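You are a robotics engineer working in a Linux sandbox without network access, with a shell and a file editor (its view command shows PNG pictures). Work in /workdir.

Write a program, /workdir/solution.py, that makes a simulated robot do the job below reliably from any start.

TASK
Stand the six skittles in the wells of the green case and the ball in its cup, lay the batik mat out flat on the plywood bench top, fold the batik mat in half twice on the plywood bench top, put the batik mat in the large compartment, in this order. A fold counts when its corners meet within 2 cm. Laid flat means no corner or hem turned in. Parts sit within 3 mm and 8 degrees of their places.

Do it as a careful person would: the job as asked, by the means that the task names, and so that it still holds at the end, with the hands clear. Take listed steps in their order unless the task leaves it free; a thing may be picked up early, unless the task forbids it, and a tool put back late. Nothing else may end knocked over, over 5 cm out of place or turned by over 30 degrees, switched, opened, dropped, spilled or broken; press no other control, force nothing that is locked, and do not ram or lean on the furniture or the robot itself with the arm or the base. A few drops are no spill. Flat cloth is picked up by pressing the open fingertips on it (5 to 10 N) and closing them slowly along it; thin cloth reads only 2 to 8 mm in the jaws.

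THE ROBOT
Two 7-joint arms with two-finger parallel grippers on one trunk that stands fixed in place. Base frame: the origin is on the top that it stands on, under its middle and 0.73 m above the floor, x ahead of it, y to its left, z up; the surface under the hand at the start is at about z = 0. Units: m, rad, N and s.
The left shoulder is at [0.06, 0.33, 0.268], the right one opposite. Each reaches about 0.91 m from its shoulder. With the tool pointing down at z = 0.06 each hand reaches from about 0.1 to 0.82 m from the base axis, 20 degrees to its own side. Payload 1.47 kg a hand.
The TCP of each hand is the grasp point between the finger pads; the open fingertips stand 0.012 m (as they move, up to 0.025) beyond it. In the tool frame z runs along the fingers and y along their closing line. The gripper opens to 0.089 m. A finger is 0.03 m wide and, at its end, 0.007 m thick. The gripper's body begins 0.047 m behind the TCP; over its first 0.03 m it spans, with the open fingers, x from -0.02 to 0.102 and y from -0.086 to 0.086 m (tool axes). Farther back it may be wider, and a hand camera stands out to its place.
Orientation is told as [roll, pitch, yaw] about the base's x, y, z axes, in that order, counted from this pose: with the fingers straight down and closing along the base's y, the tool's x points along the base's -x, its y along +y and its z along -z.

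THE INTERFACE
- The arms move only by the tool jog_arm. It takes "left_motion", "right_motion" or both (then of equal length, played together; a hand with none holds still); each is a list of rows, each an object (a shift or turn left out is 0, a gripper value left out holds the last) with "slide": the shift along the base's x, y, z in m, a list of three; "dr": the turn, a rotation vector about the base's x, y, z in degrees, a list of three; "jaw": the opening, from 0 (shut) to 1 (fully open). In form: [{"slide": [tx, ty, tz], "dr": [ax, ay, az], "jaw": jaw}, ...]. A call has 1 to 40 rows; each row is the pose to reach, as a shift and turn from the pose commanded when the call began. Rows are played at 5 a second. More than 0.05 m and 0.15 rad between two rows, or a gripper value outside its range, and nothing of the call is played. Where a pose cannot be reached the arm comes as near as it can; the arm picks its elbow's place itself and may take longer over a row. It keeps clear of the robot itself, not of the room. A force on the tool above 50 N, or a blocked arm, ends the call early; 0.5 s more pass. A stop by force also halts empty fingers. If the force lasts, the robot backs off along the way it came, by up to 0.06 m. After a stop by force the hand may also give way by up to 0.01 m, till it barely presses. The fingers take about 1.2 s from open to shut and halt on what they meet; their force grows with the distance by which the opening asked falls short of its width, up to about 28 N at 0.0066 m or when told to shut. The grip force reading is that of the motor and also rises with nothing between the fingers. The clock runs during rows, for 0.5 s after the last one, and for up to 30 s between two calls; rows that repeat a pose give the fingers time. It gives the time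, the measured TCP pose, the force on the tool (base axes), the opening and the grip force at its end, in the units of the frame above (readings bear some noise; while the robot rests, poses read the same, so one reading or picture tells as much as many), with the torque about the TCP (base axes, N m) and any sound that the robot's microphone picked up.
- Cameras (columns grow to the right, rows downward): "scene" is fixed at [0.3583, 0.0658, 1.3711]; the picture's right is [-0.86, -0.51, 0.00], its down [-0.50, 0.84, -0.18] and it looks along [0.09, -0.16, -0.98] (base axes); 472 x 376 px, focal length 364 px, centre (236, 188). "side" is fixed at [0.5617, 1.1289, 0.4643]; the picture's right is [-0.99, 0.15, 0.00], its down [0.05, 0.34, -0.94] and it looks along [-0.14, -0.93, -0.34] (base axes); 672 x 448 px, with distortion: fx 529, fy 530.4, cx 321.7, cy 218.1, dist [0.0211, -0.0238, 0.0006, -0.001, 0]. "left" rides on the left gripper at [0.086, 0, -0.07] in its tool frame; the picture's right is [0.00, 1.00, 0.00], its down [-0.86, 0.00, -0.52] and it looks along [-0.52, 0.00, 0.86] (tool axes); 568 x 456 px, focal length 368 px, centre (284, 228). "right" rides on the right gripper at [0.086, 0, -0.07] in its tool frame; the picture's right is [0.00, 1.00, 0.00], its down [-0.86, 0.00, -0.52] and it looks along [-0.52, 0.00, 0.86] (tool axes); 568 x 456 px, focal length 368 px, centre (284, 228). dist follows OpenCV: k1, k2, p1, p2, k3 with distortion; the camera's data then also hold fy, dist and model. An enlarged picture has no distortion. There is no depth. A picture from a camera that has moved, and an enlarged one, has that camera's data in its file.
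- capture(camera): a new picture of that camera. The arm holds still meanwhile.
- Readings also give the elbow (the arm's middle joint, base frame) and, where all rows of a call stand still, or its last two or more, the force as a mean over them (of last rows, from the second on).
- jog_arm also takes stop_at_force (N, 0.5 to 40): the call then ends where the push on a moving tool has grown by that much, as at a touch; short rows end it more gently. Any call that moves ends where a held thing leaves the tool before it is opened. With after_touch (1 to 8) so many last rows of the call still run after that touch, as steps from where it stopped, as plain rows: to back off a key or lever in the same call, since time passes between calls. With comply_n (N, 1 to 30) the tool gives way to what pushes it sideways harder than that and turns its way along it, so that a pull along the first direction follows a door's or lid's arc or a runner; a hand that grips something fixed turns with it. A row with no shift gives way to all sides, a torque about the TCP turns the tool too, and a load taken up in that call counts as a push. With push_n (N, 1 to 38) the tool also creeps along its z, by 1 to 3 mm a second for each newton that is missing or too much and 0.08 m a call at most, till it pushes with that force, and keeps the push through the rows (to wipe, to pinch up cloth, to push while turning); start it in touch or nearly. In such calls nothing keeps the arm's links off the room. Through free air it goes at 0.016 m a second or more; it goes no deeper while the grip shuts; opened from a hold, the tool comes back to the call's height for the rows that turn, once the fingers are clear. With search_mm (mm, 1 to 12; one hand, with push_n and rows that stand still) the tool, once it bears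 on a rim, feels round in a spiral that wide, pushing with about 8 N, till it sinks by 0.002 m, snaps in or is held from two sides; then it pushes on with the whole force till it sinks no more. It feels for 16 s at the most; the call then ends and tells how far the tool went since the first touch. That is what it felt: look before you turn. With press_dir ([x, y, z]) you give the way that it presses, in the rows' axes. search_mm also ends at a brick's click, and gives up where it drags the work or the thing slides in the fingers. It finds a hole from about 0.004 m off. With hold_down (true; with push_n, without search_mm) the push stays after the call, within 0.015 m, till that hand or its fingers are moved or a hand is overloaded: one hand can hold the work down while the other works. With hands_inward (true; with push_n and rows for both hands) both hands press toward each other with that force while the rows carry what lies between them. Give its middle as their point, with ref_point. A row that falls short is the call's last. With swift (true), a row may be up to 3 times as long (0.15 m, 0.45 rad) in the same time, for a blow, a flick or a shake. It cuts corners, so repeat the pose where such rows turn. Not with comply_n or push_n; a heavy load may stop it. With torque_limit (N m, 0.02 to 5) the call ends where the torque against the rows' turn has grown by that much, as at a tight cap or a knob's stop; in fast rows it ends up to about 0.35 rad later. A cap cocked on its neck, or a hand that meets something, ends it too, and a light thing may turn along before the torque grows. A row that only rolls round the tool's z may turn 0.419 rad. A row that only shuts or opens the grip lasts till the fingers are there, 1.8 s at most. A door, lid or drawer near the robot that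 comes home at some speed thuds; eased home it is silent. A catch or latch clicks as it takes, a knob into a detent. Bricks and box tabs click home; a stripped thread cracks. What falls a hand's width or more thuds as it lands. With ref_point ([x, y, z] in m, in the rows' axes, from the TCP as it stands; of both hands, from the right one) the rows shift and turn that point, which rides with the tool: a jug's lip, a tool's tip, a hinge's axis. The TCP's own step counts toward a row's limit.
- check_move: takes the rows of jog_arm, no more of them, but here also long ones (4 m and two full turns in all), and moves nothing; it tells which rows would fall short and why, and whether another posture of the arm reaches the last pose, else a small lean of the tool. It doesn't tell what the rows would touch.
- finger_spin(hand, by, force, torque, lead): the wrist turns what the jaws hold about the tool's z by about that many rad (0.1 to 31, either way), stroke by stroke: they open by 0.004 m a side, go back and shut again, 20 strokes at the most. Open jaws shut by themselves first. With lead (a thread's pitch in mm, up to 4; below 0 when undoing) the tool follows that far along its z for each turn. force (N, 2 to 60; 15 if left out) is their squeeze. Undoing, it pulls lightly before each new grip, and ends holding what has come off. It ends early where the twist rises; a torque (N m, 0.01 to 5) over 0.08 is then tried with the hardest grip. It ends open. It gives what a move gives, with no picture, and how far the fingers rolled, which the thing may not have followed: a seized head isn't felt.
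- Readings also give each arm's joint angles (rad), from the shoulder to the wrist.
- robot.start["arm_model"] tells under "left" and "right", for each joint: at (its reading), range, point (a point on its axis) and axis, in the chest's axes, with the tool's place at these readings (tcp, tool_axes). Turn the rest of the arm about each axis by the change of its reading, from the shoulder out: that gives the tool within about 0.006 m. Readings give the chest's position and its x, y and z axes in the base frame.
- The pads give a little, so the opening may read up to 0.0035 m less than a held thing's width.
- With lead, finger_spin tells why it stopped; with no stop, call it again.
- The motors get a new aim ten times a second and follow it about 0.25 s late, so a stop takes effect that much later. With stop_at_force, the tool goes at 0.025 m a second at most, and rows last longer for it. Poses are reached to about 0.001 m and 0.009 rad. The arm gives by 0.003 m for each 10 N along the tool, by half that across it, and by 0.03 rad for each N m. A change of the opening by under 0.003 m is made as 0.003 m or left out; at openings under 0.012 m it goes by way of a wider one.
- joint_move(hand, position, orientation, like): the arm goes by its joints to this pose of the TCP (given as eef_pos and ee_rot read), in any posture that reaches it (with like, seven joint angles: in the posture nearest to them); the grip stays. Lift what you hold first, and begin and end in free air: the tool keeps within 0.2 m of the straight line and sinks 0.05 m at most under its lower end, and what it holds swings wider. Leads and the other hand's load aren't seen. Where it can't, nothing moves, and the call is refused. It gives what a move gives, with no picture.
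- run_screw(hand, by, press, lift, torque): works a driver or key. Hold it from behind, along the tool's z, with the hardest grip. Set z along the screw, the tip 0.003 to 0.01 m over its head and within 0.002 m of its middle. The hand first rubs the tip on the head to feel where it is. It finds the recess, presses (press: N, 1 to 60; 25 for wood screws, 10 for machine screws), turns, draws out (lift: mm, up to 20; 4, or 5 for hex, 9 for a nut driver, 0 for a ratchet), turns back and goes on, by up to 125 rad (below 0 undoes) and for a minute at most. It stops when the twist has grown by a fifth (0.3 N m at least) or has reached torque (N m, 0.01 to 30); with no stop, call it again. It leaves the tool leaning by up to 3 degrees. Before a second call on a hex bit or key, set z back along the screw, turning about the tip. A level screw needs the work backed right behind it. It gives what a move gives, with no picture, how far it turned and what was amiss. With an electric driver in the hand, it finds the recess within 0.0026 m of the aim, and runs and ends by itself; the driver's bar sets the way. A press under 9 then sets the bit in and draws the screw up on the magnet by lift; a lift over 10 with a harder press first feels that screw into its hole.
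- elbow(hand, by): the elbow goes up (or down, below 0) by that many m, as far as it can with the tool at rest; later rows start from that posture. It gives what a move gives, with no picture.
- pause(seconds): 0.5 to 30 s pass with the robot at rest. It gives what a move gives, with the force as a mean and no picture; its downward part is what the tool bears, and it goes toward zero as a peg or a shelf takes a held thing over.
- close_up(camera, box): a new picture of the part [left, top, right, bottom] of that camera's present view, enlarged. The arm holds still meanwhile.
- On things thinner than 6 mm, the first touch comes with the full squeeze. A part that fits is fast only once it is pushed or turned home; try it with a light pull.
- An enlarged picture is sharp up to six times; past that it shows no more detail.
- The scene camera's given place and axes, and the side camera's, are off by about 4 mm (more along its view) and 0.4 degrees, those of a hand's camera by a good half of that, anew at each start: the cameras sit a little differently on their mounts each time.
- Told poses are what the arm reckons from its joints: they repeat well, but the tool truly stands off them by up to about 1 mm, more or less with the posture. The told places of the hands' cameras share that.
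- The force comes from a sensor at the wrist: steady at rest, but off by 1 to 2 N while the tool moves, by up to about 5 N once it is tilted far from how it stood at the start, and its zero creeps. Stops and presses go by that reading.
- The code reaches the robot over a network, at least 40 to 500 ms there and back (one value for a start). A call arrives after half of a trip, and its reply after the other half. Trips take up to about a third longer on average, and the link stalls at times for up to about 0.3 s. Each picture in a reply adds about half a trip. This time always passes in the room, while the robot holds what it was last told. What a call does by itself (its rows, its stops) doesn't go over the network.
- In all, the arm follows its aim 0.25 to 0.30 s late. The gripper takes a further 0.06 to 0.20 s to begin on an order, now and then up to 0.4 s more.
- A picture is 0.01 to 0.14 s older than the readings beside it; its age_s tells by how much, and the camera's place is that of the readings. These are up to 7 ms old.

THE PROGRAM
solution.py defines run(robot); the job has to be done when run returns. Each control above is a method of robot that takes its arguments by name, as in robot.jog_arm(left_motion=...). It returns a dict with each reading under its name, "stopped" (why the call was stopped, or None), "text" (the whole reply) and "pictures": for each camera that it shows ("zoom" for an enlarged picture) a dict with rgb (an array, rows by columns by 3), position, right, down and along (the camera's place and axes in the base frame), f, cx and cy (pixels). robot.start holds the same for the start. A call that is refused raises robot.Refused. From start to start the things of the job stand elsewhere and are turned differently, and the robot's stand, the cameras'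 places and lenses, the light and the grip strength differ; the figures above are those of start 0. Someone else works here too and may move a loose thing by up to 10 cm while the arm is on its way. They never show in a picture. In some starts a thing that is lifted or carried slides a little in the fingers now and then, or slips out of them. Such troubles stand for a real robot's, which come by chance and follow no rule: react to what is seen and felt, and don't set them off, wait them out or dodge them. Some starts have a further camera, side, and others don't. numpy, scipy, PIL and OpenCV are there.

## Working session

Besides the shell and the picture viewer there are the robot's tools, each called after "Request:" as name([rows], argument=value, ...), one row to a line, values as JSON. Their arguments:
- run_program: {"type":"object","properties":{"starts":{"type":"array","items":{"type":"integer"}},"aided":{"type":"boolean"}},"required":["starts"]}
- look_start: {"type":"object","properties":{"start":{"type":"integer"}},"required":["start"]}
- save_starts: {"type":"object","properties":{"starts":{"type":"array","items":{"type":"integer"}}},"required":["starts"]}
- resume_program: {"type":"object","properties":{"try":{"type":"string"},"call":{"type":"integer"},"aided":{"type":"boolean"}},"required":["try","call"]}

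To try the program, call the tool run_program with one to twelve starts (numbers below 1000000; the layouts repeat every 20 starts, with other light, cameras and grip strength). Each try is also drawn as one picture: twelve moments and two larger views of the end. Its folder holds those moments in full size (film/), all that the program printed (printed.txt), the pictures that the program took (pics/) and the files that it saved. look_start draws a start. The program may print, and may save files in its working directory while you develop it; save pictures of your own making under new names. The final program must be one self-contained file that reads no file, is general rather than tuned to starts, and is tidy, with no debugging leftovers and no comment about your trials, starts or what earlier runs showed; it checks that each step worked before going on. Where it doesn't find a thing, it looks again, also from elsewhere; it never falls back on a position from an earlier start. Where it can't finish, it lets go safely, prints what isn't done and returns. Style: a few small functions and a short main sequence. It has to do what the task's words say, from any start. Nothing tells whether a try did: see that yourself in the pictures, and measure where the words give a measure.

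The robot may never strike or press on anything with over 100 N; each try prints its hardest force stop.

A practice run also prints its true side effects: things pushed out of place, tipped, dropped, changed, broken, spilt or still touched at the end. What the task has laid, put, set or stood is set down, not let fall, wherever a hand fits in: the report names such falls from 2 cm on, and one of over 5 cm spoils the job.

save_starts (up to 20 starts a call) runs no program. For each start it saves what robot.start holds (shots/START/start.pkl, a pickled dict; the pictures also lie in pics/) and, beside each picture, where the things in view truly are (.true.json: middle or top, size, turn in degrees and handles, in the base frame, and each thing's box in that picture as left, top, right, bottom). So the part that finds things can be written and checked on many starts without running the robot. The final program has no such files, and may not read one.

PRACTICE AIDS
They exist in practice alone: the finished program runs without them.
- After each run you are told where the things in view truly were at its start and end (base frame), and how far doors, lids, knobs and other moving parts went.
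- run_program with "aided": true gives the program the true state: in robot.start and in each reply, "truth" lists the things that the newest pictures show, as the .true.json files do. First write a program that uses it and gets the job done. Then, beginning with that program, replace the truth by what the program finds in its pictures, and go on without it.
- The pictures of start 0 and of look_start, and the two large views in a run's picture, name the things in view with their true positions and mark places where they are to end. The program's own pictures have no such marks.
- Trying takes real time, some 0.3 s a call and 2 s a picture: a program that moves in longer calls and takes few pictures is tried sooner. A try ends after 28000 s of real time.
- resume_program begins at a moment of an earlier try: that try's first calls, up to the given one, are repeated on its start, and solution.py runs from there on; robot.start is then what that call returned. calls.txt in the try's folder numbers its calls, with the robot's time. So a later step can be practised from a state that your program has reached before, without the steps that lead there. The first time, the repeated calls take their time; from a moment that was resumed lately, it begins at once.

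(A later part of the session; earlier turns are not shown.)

```bash
cd /workdir; ls dev dev/parts; wc -l dev/parts/*; cat dev/mk.sh; cat dev/main_all.py
```

```text
dev:
base0.py
casefit.npy
devlib.py
dry.py
dry1.py
ed.py
fitcase.py
kin0.py
last.sh
lg.sh
lib1.py
log.txt
m1.png
m2.png
main_all.py
main_cloth.py
main_flat.py
main_kit.py
main_unfold.py
main_x1.py
main_x10.py
main_x2.py
main_x3.py
main_x4.py
main_x5.py
main_x6.py
main_x7.py
main_x8.py
main_x9.py
mk.sh
mont.py
o0.txt
o1.txt
parts
parts_old
pics.py
rect.py
seq.py
t.py
t1.py
t2.py
t3.py
t4.py
t5.py

dev/parts:
a_head.py
b_arm.py
c_view.py
d_bench.py
e_caseview.py
f_kit.py
m_matview.py
n_cloth.py
o_spread.py
p_fold.py
z_dev.py
   75 dev/parts/a_head.py
  261 dev/parts/b_arm.py
   87 dev/parts/c_view.py
   61 dev/parts/d_bench.py
  145 dev/parts/e_caseview.py
  191 dev/parts/f_kit.py
  190 dev/parts/m_matview.py
  203 dev/parts/n_cloth.py
  129 dev/parts/o_spread.py
   52 dev/parts/p_fold.py
   62 dev/parts/z_dev.py
 1456 total
#!/bin/bash
# mk.sh main.py : solution = parts + dev hooks + given main
cd /workdir; cat dev/parts/[a-y]_*.py dev/parts/z_dev.py "$1" > solution.py; python3 -c "import ast;ast.parse(open('solution.py').read())"; date
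def work(robot):
    rig = dev_rig(robot); kit = Kit(rig); notes = []
    kit.survey(); kit.calibrate()
    for _ in range(10):
        try: kit.step()
        except Trouble as t:
            log("Trouble", t); notes.append(str(t)[:40]); rig.jaws({"left": 0.045})
            if len(notes) > 2: return notes
        kit.survey()
        if kit.done(): notes.append("kit"); break
    log("call", DEV["n"])
    mat = Folding(rig); mat.choose_sites()
    steps = ((mat.flatten, lambda v: v.lies_flat()), (mat.fold_lengthwise, lambda v: v.lies_folded(0.147, 0.412)),
             (mat.fold_across, lambda v: v.lies_folded(0.149, 0.21)), (lambda v: mat.put_away(v, kit.case), lambda v: lies_inside(v, kit.case)))
    view, done = mat.look(), 0
    while done < 4 and rig.now["clock"] < 900 and len(notes) < 14:
        step, check = steps[done]
        try: step(view)
        except Trouble as t:
            log("Trouble", t); notes.append("T:" + str(t)[:40])
            try: mat.set_down()
            except Trouble as t: log("Trouble", t); notes.append("TT:" + str(t)[:40]); break
        rig.park(*HANDS); view = mat.look(); shape(view, f"step{done}"); log("call", DEV["n"]); c = true_mat()
        g = (1000 * np.sort([gap(a, b) for a in c for b in c])[4::2]).round().astype(int)
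        notes.append("SFGP"[done] + ("" if check(view) else "!") + (str(g[[0, 1, 5, 5][done]]) if done else ""))
        if done >= 2:
            rig.travel({"left": rig.arms["left"].leaning(at(view.middle, 0.2), tool(rig.arms["left"].outward(view.middle)))}); rig.picture("left"); rig.park("left")
        if check(view): done += 1
        elif done == 3: break
        elif done and not steps[done - 1][1](view): done = 0
    return " ".join(notes) + f" t={rig.now['clock']}"
```

```bash
cd /workdir; cat dev/parts/a_head.py dev/parts/b_arm.py
```

```text
import cv2
import numpy as np
from scipy import ndimage, optimize
from scipy.spatial.transform import Rotation

HANDS = ("left", "right")
SIDE = {"left": 1, "right": -1}
OTHER = {"left": "right", "right": "left"}
UP = np.array([0.0, 0.0, 1.0])
RIGHT_ANGLE = np.pi / 2
FINGERS_DOWN = np.diag([-1.0, 1.0, -1.0])
FULL_OPENING = 0.0888
FINGERTIP = 0.0245                    # how far the nearly shut fingers reach beyond the TCP
WALL_Y = -0.465                       # the right arm stays on this side of the wall
POLE = np.array([-0.1, 0.0])          # the pole between the arms, at the height of the elbows
SAFE_Z = 0.19                         # a TCP at this height passes over everything on the bench
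PARKING = {"left": (0.38, 0.48, 0.48), "right": (0.5, -0.35, 0.64)}


class Trouble(Exception):
    """A step did not work out."""


# ---------------------------------------------------------------- geometry

def unit(v):
    return np.asarray(v, float) / max(np.linalg.norm(v), 1e-12)


def heading(angle):
    return np.array([np.cos(angle), np.sin(angle)])


def bearing(v):
    return np.arctan2(v[1], v[0])


def left_of(v):
    return np.array([-v[1], v[0]])


def wrap(angle):
    return (angle + np.pi) % (2 * np.pi) - np.pi


def at(xy, z):
    return np.array([xy[0], xy[1], z])


def gap(a, b):
    return float(np.linalg.norm(np.asarray(a) - b))


def turn(vector):
    return cv2.Rodrigues(np.asarray(vector, float))[0]


def turn_between(a, b):
    return Rotation.from_matrix(b @ a.T).as_rotvec()


def tool(camera_side, lean=0.0, toward=0.0):
    """Tool axes: the camera on the given bearing, the fingers leaning toward a bearing."""
    return turn(at(-lean * left_of(heading(toward)), 0)) @ turn(UP * (camera_side + np.pi)) @ FINGERS_DOWN


def between(a, b, step, twist=0.13):
    """How many rows it takes from pose a to pose b."""
    return max(1, int(np.ceil(max(gap(a[0], b[0]) / step, np.linalg.norm(turn_between(a[1], b[1])) / twist))))


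def line(a, b, rows):
    spin = turn_between(a[1], b[1])
    return [(a[0] + (b[0] - a[0]) * t, turn(spin * t) @ a[1]) for t in np.arange(1, rows + 1) / rows]



# ---------------------------------------------------------------- the arms

class Arm:
    """Kinematics of one arm, to foresee its posture along a move."""

    def __init__(self, start, hand):
        model, chest = start["arm_model"][hand], np.array(start["chest position"])
        self.zero, self.range = np.array(model["at"]), np.array(model["range"])
        self.points, self.axes = model["point"] + chest, np.array([unit(a) for a in model["axis"]])
        self.tcp, self.tool_axes = model["tcp"] + chest, np.array(model["tool_axes"]).T
        self.shoulder = self.points[0]
        self.swivels = (0.65, 0.85, 0.45, 1.05, 0.25) if hand == "right" else (0.0, 0.3, -0.3)

    def outward(self, p):
        return bearing(p[:2] - self.shoulder[:2])

    def twist(self, p, camera_side):
        """How far the wrist is turned from the middle of its range with the camera on this bearing."""
        return wrap(camera_side - self.outward(p) + self.swivels[0])

    def radius(self, p):
        return np.linalg.norm(np.asarray(p)[..., :2] - self.shoulder[:2], axis=-1)

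    def leaning(self, place, axes):
        """A pose with the tool leaning outward as far as the arm needs to reach it."""
        for lean in np.radians(np.arange(0, 61, 3)):
            leant = turn(at(-lean * left_of(heading(self.outward(place))), 0)) @ axes
            if gap(place - 0.25 * leant[:, 2], self.shoulder) < 0.705:
                break
        return place, leant

    def forward(self, q):
        rot, shift, points, axes = np.eye(3), np.zeros(3), np.zeros((7, 3)), np.zeros((7, 3))
        for i in range(7):
            points[i], axes[i] = rot @ self.points[i] + shift, rot @ self.axes[i]
            step = turn(axes[i] * (q[i] - self.zero[i]))
            rot, shift = step @ rot, step @ (shift - points[i]) + points[i]
        return rot @ self.tcp + shift, rot @ self.tool_axes, points, axes

    def solve(self, q, pose, swivel=None):
        """The joint angles nearest to q for a pose, with the elbow swung left by swivel; or None."""
        q = np.array(q, float)
        for _ in range(40):
            p, rot, points, axes = self.forward(q)
            error = np.r_[pose[0] - p, turn_between(rot, pose[1])]
            jacobian = np.vstack([np.cross(axes, p - points).T, axes.T])
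            if swivel is not None:
                reach, upper = unit(points[4] - points[0]), points[3] - points[0]
                side = unit(np.cross(UP, reach))
                error = np.r_[error, np.linalg.norm(np.cross(reach, upper)) * np.sin(swivel) - side @ upper]
                jacobian = np.vstack([jacobian, np.r_[np.cross(axes[:3], points[3] - points[:3]) @ side, np.zeros(4)]])
            if np.abs(error[:6]).max() < 3e-4 and np.abs(error).max() < 3e-3:
                return q
            change = jacobian.T @ np.linalg.solve(jacobian @ jacobian.T + 1e-4 * np.eye(len(error)), error)
            q += change * min(1.0, 0.4 / np.abs(change).max())
        return None

    def swivel(self, q):
        """How far the elbow is swung to the left of its highest place."""
        points = self.forward(q)[2]
        reach, upper = unit(points[4] - points[0]), points[3] - points[0]
        side = unit(np.cross(UP, reach))
        return np.arctan2(side @ upper, np.cross(reach, side) @ upper)

    def strayed(self, q):
        """Whether the right elbow has drifted toward the wall or the pole."""
        swivel = self.swivel(q)
        return self.swivels[0] and (swivel < 0.35 or swivel > 0.7 and gap(self.forward(q)[2][3, :2], POLE) < 0.17)

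    def tucked(self, q):
        """The posture with a strayed elbow swung back, else q itself."""
        if self.strayed(q):
            better = self.solve(q, self.forward(q)[:2], 0.7 if self.swivel(q) < 0.5 else 0.45)
            if self.sound(better):
                return better
        return q

    def clearance(self, q):
        """How far the arm's links stay from the wall, the pole and the things on the bench."""
        _, _, points, axes = self.forward(q)
        knuckle = points[4] + axes[4] * ((points[3] - points[4]) @ axes[4])
        widest = min(min(points[3, 1], knuckle[1]) - 0.07 * axes[3, 1], points[4, 1] - 0.05 * axes[5, 1]) - 0.055
        return min(widest - WALL_Y, points[3, 2] - 0.2, gap(points[3, :2], POLE) - 0.14)

    def sound(self, q, margin=0.0):
        if q is None or q[3] < 0.6 or min((q - self.range[:, 0]).min(), (self.range[:, 1] - q).min()) < 0.08:
            return False
        return self.clearance(q) > margin

    def follow(self, q, poses, margin=0.0):
        """The posture after the arm has followed these poses from q, or None if it can't."""
        for pose in poses:
            q = self.solve(self.tucked(q), pose)
            if not self.sound(q, margin):
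                return None
        return q

    def rows_till_tuck(self, q, poses):
        """How many of these poses the arm can follow before its elbow needs seeing to."""
        for rows, pose in enumerate(poses, 1):
            q = self.solve(q, pose)
            if q is None or self.strayed(q):
                return rows
        return len(poses)

    def postures(self, pose, now):
        """Sound elbow-up postures for a pose, the preferred ones first."""
        wrist = pose[0] - 0.25 * pose[1][:, 2]
        if gap(wrist, self.shoulder) > 0.73:
            return
        seed = np.array([np.sign(self.axes[0, 2]) * self.outward(wrist), 0.1, 0, 1.8, 0, 1.25, 0])
        _, rot, _, axes = self.forward(seed)
        seed[6] = np.arctan2(np.cross(rot[:, 0], pose[1][:, 0]) @ axes[6], rot[:, 0] @ pose[1][:, 0])
        for swivel in self.swivels:
            q = self.solve(seed, pose, swivel)
            if q is not None:
                twins = [np.r_[wrap(t[:3]), t[3:6], wrap(t[6])] for t in (q, np.r_[q[0] + np.pi, -q[1], q[2] + np.pi, q[3:]])]
                yield from sorted(filter(self.sound, twins), key=lambda t: gap(t, now))

    def posture(self, pose, now, then=()):
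        """A posture for a pose that is safely reached from `now` and lets the poses in `then` follow, or None."""
        least = min(self.clearance(now), 0) - 0.002
        safe = [q for q in self.postures(pose, now)
                if all(self.clearance(now + t * (q - now)) > least for t in np.linspace(0, 1, 12))]
        return next((q for margin in (0.02, 0) for q in safe if self.follow(q, then, margin) is not None), None)


class Rig:
    """The robot: its latest readings, checked moves and pictures."""

    def __init__(self, robot):
        self.robot, self.now = robot, robot.start
        self.arms = {hand: Arm(robot.start, hand) for hand in HANDS}
        self.scene = robot.start["pictures"]["scene"]
        self.errors = {"scene": np.zeros(3), **{hand: sideways_error(robot.start["pictures"][hand]) for hand in HANDS}}

    def pose(self, hand):
        return (np.array(self.now[hand + "_eef_pos"]),
                Rotation.from_euler("xyz", self.now[hand + "_ee_rot"]).as_matrix() @ FINGERS_DOWN)

    def place(self, hand):
        return self.pose(hand)[0]

    def joints(self, hand):
        return np.array(self.now[hand + "_joint angles"])

    def opening(self, hand):
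        return self.now[hand + "_opening"]

    def order(self, name, **arguments):
        try:
            reply = getattr(self.robot, name)(**arguments)
        except self.robot.Refused as refusal:
            raise Trouble(f"{name} was refused: {refusal}")
        if "left_eef_pos" in reply:
            self.now = reply
        return reply

    def picture(self, camera):
        return remount(self.order("capture", camera=camera)["pictures"][camera], self.errors[camera])

    def close_up(self, place, radius):
        """An enlarged scene picture of a round patch of the bench."""
        size = np.array(self.scene["rgb"].shape[1::-1])
        rim = project(self.scene, [at(place + radius * heading(a), 0) for a in np.arange(0, 6.28, 0.5)])
        half = size / 2 * min(1.0, (np.ptp(rim, axis=0) / size).max())
        middle = np.clip((rim.min(0) + rim.max(0)) / 2, half, size - half)
        box = np.r_[middle - half, middle + half].round().astype(int).tolist()
        return remount(self.order("close_up", camera="scene", box=box)["pictures"]["zoom"], self.errors["scene"])

    def jaws(self, widths, rows=1, rest=0, shifts=None, **options):
        """Take the fingers to {hand: opening}, and the hands along by {hand: shift}, in even steps; then rest."""
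        motions = {}
        for hand, width in widths.items():
            now, shift = self.opening(hand), shifts[hand] if shifts else np.zeros(3)
            motions[hand + "_motion"] = [
                {"jaw": float(np.clip((now + t * (width - now)) / FULL_OPENING, 0, 1)), "slide": (t * shift).tolist()}
                for t in np.minimum(np.arange(1, rows + rest + 1) / rows, 1)]
        return not self.order("jog_arm", **motions, **options)["stopped"]

    def tuck(self, hand):
        """Swing a strayed elbow back, with the tool at rest."""
        arm, q = self.arms[hand], self.joints(hand)
        rise = arm.forward(arm.tucked(q))[2][3, 2] - arm.forward(q)[2][3, 2]
        if abs(rise) > 0.01 and arm.swivel(q) > 0.08:
            self.order("elbow", hand=hand, by=float(rise))

    def swing(self, hand, pose, then=()):
        """Go by the joints through free air, into a posture that suits the poses that come next."""
        q = self.arms[hand].posture(pose, self.joints(hand), then)
        if q is None:
            raise Trouble(f"the {hand} hand can't reach {np.round(pose[0], 2)}")
        angles = Rotation.from_matrix(pose[1] @ FINGERS_DOWN).as_euler("xyz")
        self.order("joint_move", hand=hand, position=pose[0].tolist(), orientation=angles.tolist(), like=q.tolist())
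        if gap(self.place(hand), pose[0]) > 0.01:
            raise Trouble(f"the {hand} hand was held up on its way")

    def paths(self, waypoints, step):
        """One pose a row for each hand, along straight lines through waypoints {hand: (place, axes)}."""
        here = {hand: self.pose(hand) for hand in HANDS if any(hand in w for w in waypoints)}
        paths = {hand: [] for hand in here}
        for waypoint in waypoints:
            goal = {hand: tuple(old if new is None else np.array(new, float)
                                for old, new in zip(here[hand], waypoint.get(hand, (None, None)))) for hand in here}
            rows = max(between(here[hand], goal[hand], step) for hand in here)
            for hand in here:
                paths[hand] += line(here[hand], goal[hand], rows)
            here = goal
        return paths

    def move(self, *waypoints, step=0.04, width=None, **options):
        """Move along straight lines; tells whether the hands got there unstopped."""
        paths = self.paths(waypoints, step)
        for hand, path in paths.items():
            low = self.place(hand)[2] < 0.09
            if self.arms[hand].follow(self.joints(hand), path, -0.01 * low) is None:
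                if low:
                    raise Trouble(f"the {hand} arm can't follow its path")
                self.swing(hand, self.pose(hand), path)
        while any(paths.values()):
            for hand in paths:
                self.tuck(hand)
            rows = min(self.arms[hand].rows_till_tuck(self.joints(hand), path[:40]) for hand, path in paths.items())
            motions = {}
            for hand, path in paths.items():
                place, axes = self.pose(hand)
                motions[hand + "_motion"] = [
                    {"slide": (p - place).tolist(), "dr": np.degrees(turn_between(axes, rot)).tolist(),
                     **({} if width is None else {"jaw": min(1.0, width / FULL_OPENING)})} for p, rot in path[:rows]]
            reply = self.order("jog_arm", **motions, **options)
            if reply["stopped"] or any(gap(self.place(hand), path[rows - 1][0]) > 0.008 for hand, path in paths.items()):
                return False
            paths = {hand: path[rows:] for hand, path in paths.items()}
        return True

    def go(self, *waypoints, **options):
        """A move that must not be stopped."""
        if not self.move(*waypoints, **options):
            raise Trouble(f"a move ended early ({self.now.get('stopped') or 'it fell short'})")

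    def rise(self, hands, z):
        low = {hand: self.arms[hand].leaning(at(self.place(hand), z), self.pose(hand)[1])
               for hand in hands if self.place(hand)[2] < z - 0.01}
        if low:
            self.go(low)

    def travel(self, goals, then=None, width=None):
        """Take empty hands over everything on the bench to {hand: (place, axes)}, ready for the poses in `then`."""
        self.rise(goals, SAFE_Z)
        for hand, (place, axes) in goals.items():
            over = self.arms[hand].leaning(at(place, SAFE_Z), axes) if place[2] < SAFE_Z else (place, axes)
            self.swing(hand, over, [(place, axes), *(then or {}).get(hand, [])])
        if width is not None or any(place[2] < SAFE_Z for place, _ in goals.values()):
            self.go(goals, width=width)

    def park(self, *hands):
        """Hold the hands high and to the sides, out of the scene camera's way."""
        goals = {hand: (np.array(PARKING[hand]), tool(0.0, 1.1)) for hand in hands}
        self.travel({hand: goal for hand, goal in goals.items() if gap(self.place(hand), goal[0]) > 0.02})
```

```bash
cd /workdir; cat dev/parts/c_view.py dev/parts/d_bench.py dev/parts/e_caseview.py
```

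```text
# ---------------------------------------------------------------- pictures

def project(picture, points):
    d = np.asarray(points) - picture["position"]
    depth = np.maximum(d @ picture["along"], 1e-3)
    return np.stack([picture["cx"] - 0.5 + picture["f"] * (d @ picture["right"]) / depth,
                     picture["cy"] - 0.5 + picture["f"] * (d @ picture["down"]) / depth], -1)


def sight(picture, pixels):
    """The rays through pixels, not of unit length."""
    pixels = np.asarray(pixels, float) + 0.5 - (picture["cx"], picture["cy"])
    return picture["along"] + (pixels[..., :1] * picture["right"] + pixels[..., 1:] * picture["down"]) / picture["f"]


def on_level(picture, pixels, z):
    rays = sight(picture, pixels)
    return picture["position"][:2] + rays[..., :2] * (z - picture["position"][2]) / np.minimum(rays[..., 2:], -1e-3)


def remount(picture, error):
    """A picture with its camera shifted along its own axes."""
    return dict(picture, position=picture["position"] + error @ [picture["right"], picture["down"], picture["along"]])


def sideways_error(picture):
    """How far a hand's camera sits to the side of its told place, from the mirror line of the fingers."""
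    light = picture["rgb"].max(-1).astype(np.float32)
    dark = np.clip(2 - light[int(0.68 * len(light)):] / (0.3 * np.median(light)), 0, 1)
    edges = np.gradient(cv2.GaussianBlur(dark, (0, 0), 1), axis=1)
    shift = min(range(-50, 51), key=lambda s: (edges * np.roll(edges[:, ::-1], s, 1)).sum())
    return np.array([-0.125 * shift / 2 / picture["f"], 0, 0])


def climb(score, start, steps):
    """The nearby parameters with the highest score."""
    simplex = np.vstack([np.zeros(len(start)), np.eye(len(start))])
    best = optimize.minimize(lambda x: -score(start + x * steps), simplex[0], method="Nelder-Mead",
                             options={"initial_simplex": simplex, "xatol": 0.03, "adaptive": len(start) > 4})
    return start + best.x * steps


def sample(image, pixels):
    pixels = np.asarray(pixels)
    return ndimage.map_coordinates(image, [pixels[..., 1], pixels[..., 0]], order=1, cval=np.nan)


def disc(radius):
    return cv2.getStructuringElement(cv2.MORPH_ELLIPSE, (2 * int(radius) + 1,) * 2)


def tints(picture):
    """Blue over red and blue over green as logarithms, both zero on the plywood; and the brightness."""
    smooth = cv2.GaussianBlur(picture["rgb"].astype(np.float32), (0, 0), 0.7)
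    log = np.log(smooth + 6)
    u, v, light = log[..., 2] - log[..., 0], log[..., 2] - log[..., 1], smooth.max(-1)
    rows, columns = np.indices(u.shape)
    x, y = np.moveaxis(on_level(picture, np.stack([columns, rows], -1), 0.0), -1, 0)
    warm = (x > 0.1) & (x < 1.0) & (abs(y) < 0.35) & (u < -0.2) & (u > -1.1) & (v < -0.1) & (v > u) & (light > 45)
    if warm.sum() < 500:
        return u + 0.55, v + 0.36, light
    counts, edges = np.histogram(u[warm], 36, (-1.1, -0.2))
    wood = warm & (abs(u - edges[counts.argmax()] - 0.0125) < 0.05)
    return u - np.median(u[wood]), v - np.median(v[wood]), light


class Plan:
    """A picture redrawn as a map of a level plane: columns run along x, rows along y."""

    def __init__(self, picture, middle, half, z=0.002, cell=0.001):
        self.cell, self.origin = cell, np.asarray(middle[:2]) - half
        steps = np.arange(int(2 * half / cell)) * cell
        x, y = np.meshgrid(self.origin[0] + steps, self.origin[1] + steps)
        self.pixels = project(picture, np.stack([x, y, np.full_like(x, z)], -1)).astype(np.float32)
        self.u, self.v, self.light = (self.redraw(image) for image in tints(picture))
        self.seen = self.light > 0

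    def redraw(self, image):
        return cv2.remap(image.astype(np.float32), self.pixels, None, cv2.INTER_LINEAR)

    def places(self, cells):
        return self.origin + np.asarray(cells) * self.cell

    def read(self, image, places):
        return sample(image.astype(np.float32, copy=False), (np.asarray(places) - self.origin) / self.cell)


# ---------------------------------------------------------------- the bench

class Bench(Plan):
    """The free part of the bench top, from the scene camera."""

    def __init__(self, rig, picture):
        super().__init__(picture, (0.5, 0.0), 0.7, z=0.005, cell=0.004)
        self.arms = rig.arms
        wood = ((abs(self.u) < 0.12) & (abs(self.v) < 0.1) & (self.light > 30)).astype(np.uint8)
        wood = cv2.morphologyEx(wood, cv2.MORPH_OPEN, disc(5))
        x, y = np.moveaxis(self.places(np.indices(wood.shape)[::-1].transpose(1, 2, 0)), -1, 0)
        free = cv2.fillConvexPoly(np.zeros_like(wood), cv2.convexHull(cv2.findNonZero(wood)), 1)
        free &= (x > 0.125) & (y > WALL_Y) & (y < rig.arms["left"].shoulder[1] + 0.04)
        coloured = ((self.u > 0.25) & (self.v < 0.33 * self.u) & (self.light > 20)).astype(np.uint8)
        for blob in cv2.findContours(cv2.morphologyEx(coloured, cv2.MORPH_OPEN, disc(2)),
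                                     cv2.RETR_EXTERNAL, cv2.CHAIN_APPROX_SIMPLE)[0]:
            cv2.fillConvexPoly(free, cv2.convexHull(blob), 0)
        self.room = ndimage.distance_transform_edt(free) * self.cell

    def room_at(self, places):
        return np.nan_to_num(self.read(self.room, np.atleast_2d(places)))

    def site(self, cover, grips, angles):
        """The frame (origin, ahead) with most room for the points in cover and easy reach to those in grips.

        The first of the angles is preferred."""
        x, y, angle = (g.ravel() for g in np.meshgrid(np.arange(0.2, 0.65, 0.01), np.arange(-0.35, 0.25, 0.01),
                                                      np.radians(angles)))
        origin, ahead = np.c_[x, y], heading(angle).T
        margin = np.full(len(x), 0.06)
        for a, b in cover:
            margin = np.minimum(margin, self.room_at(origin + a * ahead + b * left_of(ahead.T).T) - 0.02)
        for hand, points in grips.items():
            for a, b in points:
                place = origin + a * ahead + b * left_of(ahead.T).T
                own, other = (self.arms[h].radius(place) for h in (hand, OTHER[hand]))
                margin = np.minimum.reduce([margin, own - 0.25, 0.69 - own, other - 0.3, place[:, 1] - WALL_Y - 0.11])
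        best = np.argmax(margin - 0.02 * abs(angle - np.radians(angles[0])))
        log("site", origin[best], np.degrees(angle[best]), "margin", margin[best])
        return Frame(origin[best], ahead[best])


class Frame:
    """A place and a direction on the bench."""

    def __init__(self, origin, ahead):
        self.origin, self.ahead, self.left = np.asarray(origin, float), unit(ahead), left_of(unit(ahead))

    def __call__(self, ahead, left):
        return self.origin + ahead * self.ahead + left * self.left

    def local(self, points):
        return (np.asarray(points) - self.origin) @ np.c_[self.ahead, self.left]

    def world(self, points):
        """Points in space, given as ahead, left and height."""
        return np.c_[self.origin + points[:, :2] @ [self.ahead, self.left], points[:, 2]]

    def moved(self, change):
        return Frame(self.origin + change[:2], heading(bearing(self.ahead) + change[2]))


# ---------------------------------------------------------------- seeing the case

FLOOR_Z, WELL_Z, CUP_Z, RIM_Z = 0.004, 0.018, 0.0133, 0.023
WELLS = np.array([(-0.105, -0.1224), (-0.07, -0.0804), (-0.035, -0.1224), (0, -0.0804), (0.035, -0.1224), (0.07, -0.0804)])
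CUP, COMPARTMENT = np.array([0.1063, -0.1183]), np.array([0, 0.049])
HALF_CASE, HALF_COMPARTMENT, DIVIDER = np.array([0.1335, 0.1485]), np.array([0.13, 0.097]), -0.0517
BALL_RADIUS = 0.016
CIRCLE = heading(np.linspace(0, 2 * np.pi, 48, endpoint=False)).T


def rail(a, b):
    return np.linspace(at(a, RIM_Z), at(b, RIM_Z), 60)


def hoop(middle, radius, z):
    return np.c_[middle + radius * CIRCLE, np.full(len(CIRCLE), z)]


CORNERS = HALF_CASE * [(1, 1), (-1, 1), (-1, -1), (1, -1)]
WALLS = np.vstack([*map(rail, CORNERS, np.roll(CORNERS, 1, 0)), rail((-HALF_CASE[0], DIVIDER), (HALF_CASE[0], DIVIDER))])
RIDGES = np.vstack([WALLS, hoop(CUP, 0.0123, CUP_Z), *(hoop(well, 0.0143, WELL_Z) for well in WELLS)])


class Shape:
    """A turned part: its radius at each height over its foot, and where the fingers take it."""

    def __init__(self, heights, radii, grip, depth):
        self.heights = np.arange(0, heights[-1], 0.002)
        self.radii, self.grip = np.interp(self.heights, heights, radii), grip
        self.in_hand = np.array([0, 0, FINGERTIP - depth])

    def skin(self, extra=0.0):
        return np.vstack([hoop(0, radius + extra, z) for z, radius in zip(self.heights, self.radii)])

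    def outline(self, eye, margin):
        """Pairs of points just outside and inside the outline that is seen from eye."""
        outer, inner = self.skin(margin), self.skin(-margin)
        shares = (self.heights - eye[2]) / (outer[:, 2:] - eye[2])
        rays = eye[:2] + shares[..., None] * (outer[:, None, :2] - eye[:2])
        clear = (np.linalg.norm(rays, axis=2) - self.radii).min(1) > 0.8 * margin
        return outer[clear], inner[clear]


SKITTLE = Shape((0, 0.002, 0.032, 0.039, 0.046, 0.052, 0.056, 0.065, 0.071, 0.074),
                (0.0115, 0.012, 0.012, 0.011, 0.0087, 0.0067, 0.006, 0.0083, 0.0075, 0.002), 0.065, 0.011)
BALL = Shape(BALL_RADIUS * (1 - np.cos(np.linspace(0, np.pi, 30))), BALL_RADIUS * np.sin(np.linspace(0, np.pi, 30)), BALL_RADIUS, 0.006)


class CaseView:
    """The case and its parts in one picture."""

    def __init__(self, picture):
        self.picture = picture
        self.scale = picture["f"] / picture["position"][2]
        u, v, light = tints(picture)
        self.green = np.clip((u - v - 0.22) / 0.24, 0, 1) * (v < 0.2)
        self.red = np.clip((v - u - 0.1) / 0.6, 0, 1) * (u < 0)
        self.warm = np.clip((0.33 - u) / 0.24, 0, 1)
        self.glow = np.maximum(picture["rgb"][..., 0] - 1.05 * picture["rgb"][..., 2], 0)
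        shade = np.log(cv2.GaussianBlur(picture["rgb"][..., 1].astype(np.float32), (0, 0), 0.7) + 8)
        shade *= cv2.medianBlur(self.green.astype(np.float32), 3) > 0.4
        self.ridges = np.clip(cv2.morphologyEx(shade, cv2.MORPH_TOPHAT, disc(0.003 * self.scale + 0.5)) / 0.2, 0, 1)

    def soft(self, image, blur):
        return cv2.GaussianBlur(image.astype(np.float32), (0, 0), blur * self.scale)

    def read(self, image, points, error=None):
        return sample(image, project(self.picture if error is None else remount(self.picture, error), points))

    def blobs(self, mask, z):
        """The places and areas of the patches of a mask, the largest first."""
        _, _, stats, middles = cv2.connectedComponentsWithStats(mask.astype(np.uint8))
        order = 1 + np.argsort(-stats[1:, 4])
        return [(on_level(self.picture, middles[i], z), stats[i, 4] / self.scale ** 2) for i in order]

    def rough_case(self):
        """The case's outline as a frame, still turned by any number of right angles; or None."""
        mask = cv2.morphologyEx((self.green > 0.6).astype(np.uint8), cv2.MORPH_OPEN, disc(1))
        outlines = cv2.findContours(mask, cv2.RETR_EXTERNAL, cv2.CHAIN_APPROX_SIMPLE)[0]
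        outline = max(outlines, key=cv2.contourArea, default=None)
        if outline is None or cv2.contourArea(cv2.convexHull(outline)) < 0.04 * self.scale ** 2:
            return None
        middle, _, angle = cv2.minAreaRect(np.float32(on_level(self.picture, outline[:, 0], RIM_Z) * 1000))
        return Frame(np.array(middle) / 1000, heading(np.radians(angle)))

    def fit_case(self, guesses):
        """The case's frame near the best of the guesses, or None if its ridges aren't there."""
        def match(image, case):
            return np.nansum(self.read(image, case.world(RIDGES)))
        image = self.soft(self.ridges, 0.0025)
        shifts = np.arange(-0.016, 0.017, 0.004)
        case = max((guess.moved((x, y, 0)) for guess in guesses for x in shifts for y in shifts), key=lambda c: match(image, c))
        for blur in (0.0025, 0.0008):
            image = self.soft(self.ridges, blur)
            case = case.moved(climb(lambda x: match(image, case.moved(x)), np.zeros(3), blur * np.array([1, 1, 8])))
        ridges, green = (self.read(image, case.world(RIDGES)) for image in (self.ridges, self.green))
        self.quality = np.nansum(ridges) / max(np.nansum(green), 80)
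        return case if self.quality > 0.4 else None

    def fit_part(self, shape, foot, blur=0.003):
        """Where an upright part has its foot, near the given place and at its height; and how well it shows."""
        def contrast(image, place):
            shift = at(place, foot[2])
            return np.nansum(np.maximum(self.read(image, inner + shift) - self.read(image, outer + shift), 0)) / len(inner)
        colour = self.red if shape is BALL else self.warm
        for image, margin in ((self.soft(colour, blur), blur), (self.soft(self.glow, 0.0005), 0.0007)):
            outer, inner = shape.outline(self.picture["position"] - foot, margin)
            foot = at(climb(lambda place: contrast(image, place), foot[:2], margin), foot[2])
        outer, inner = shape.outline(self.picture["position"] - foot, 0.0025)
        return foot, contrast(colour, foot[:2])

    def find_ball(self):
        """Where the ball lies, or None."""
        for place, area in self.blobs(self.red > 0.6, 0.022)[:1]:
            foot, score = self.fit_part(BALL, at(place, FLOOR_Z + 0.002))
            if area > 3e-4 and score > 0.5:
                return foot[:2]

    def find_skittles(self, case):
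        """The feet of the skittles that stand in the case."""
        rim = project(self.picture, case.world(WALLS)).astype(np.int32)
        inside = cv2.fillConvexPoly(np.zeros(self.warm.shape, np.uint8), cv2.convexHull(rim), 1)
        wooden = cv2.morphologyEx((self.red > 0.6).astype(np.uint8), cv2.MORPH_OPEN, disc(0.006 * self.scale)) == 0
        depth = self.soft(ndimage.distance_transform_edt(inside * wooden * (self.warm > 0.5)) / self.scale, 0.002)
        feet = []
        for place, _ in self.blobs((depth > 0.006) & (depth == ndimage.maximum_filter(depth, int(0.03 * self.scale))), 0.03):
            foot, score = self.fit_part(SKITTLE, at(place, FLOOR_Z))
            log("skittle", case.local(foot[:2]), round(score, 2))
            if score > 0.62 and all(gap(foot[:2], other) > 0.02 for other in feet):
                feet.append(foot[:2])
        return feet


def calibrate(views, case):
    """The case's frame and the error in a hand camera's mounting that fit pictures from several sides."""
    x = np.zeros(6)
    for blur in (0.003, 0.0015, 0.0008):
        images = [view.soft(view.ridges, blur) for view in views]
        def match(x):
            points = case.moved(x[:3]).world(RIDGES)
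            return sum(np.nansum(view.read(image, points, x[3:])) for view, image in zip(views, images))
        x = climb(match, x, blur * np.array([1, 1, 5, 1, 1, 1]))
    return case.moved(x[:3]), x[3:]
```

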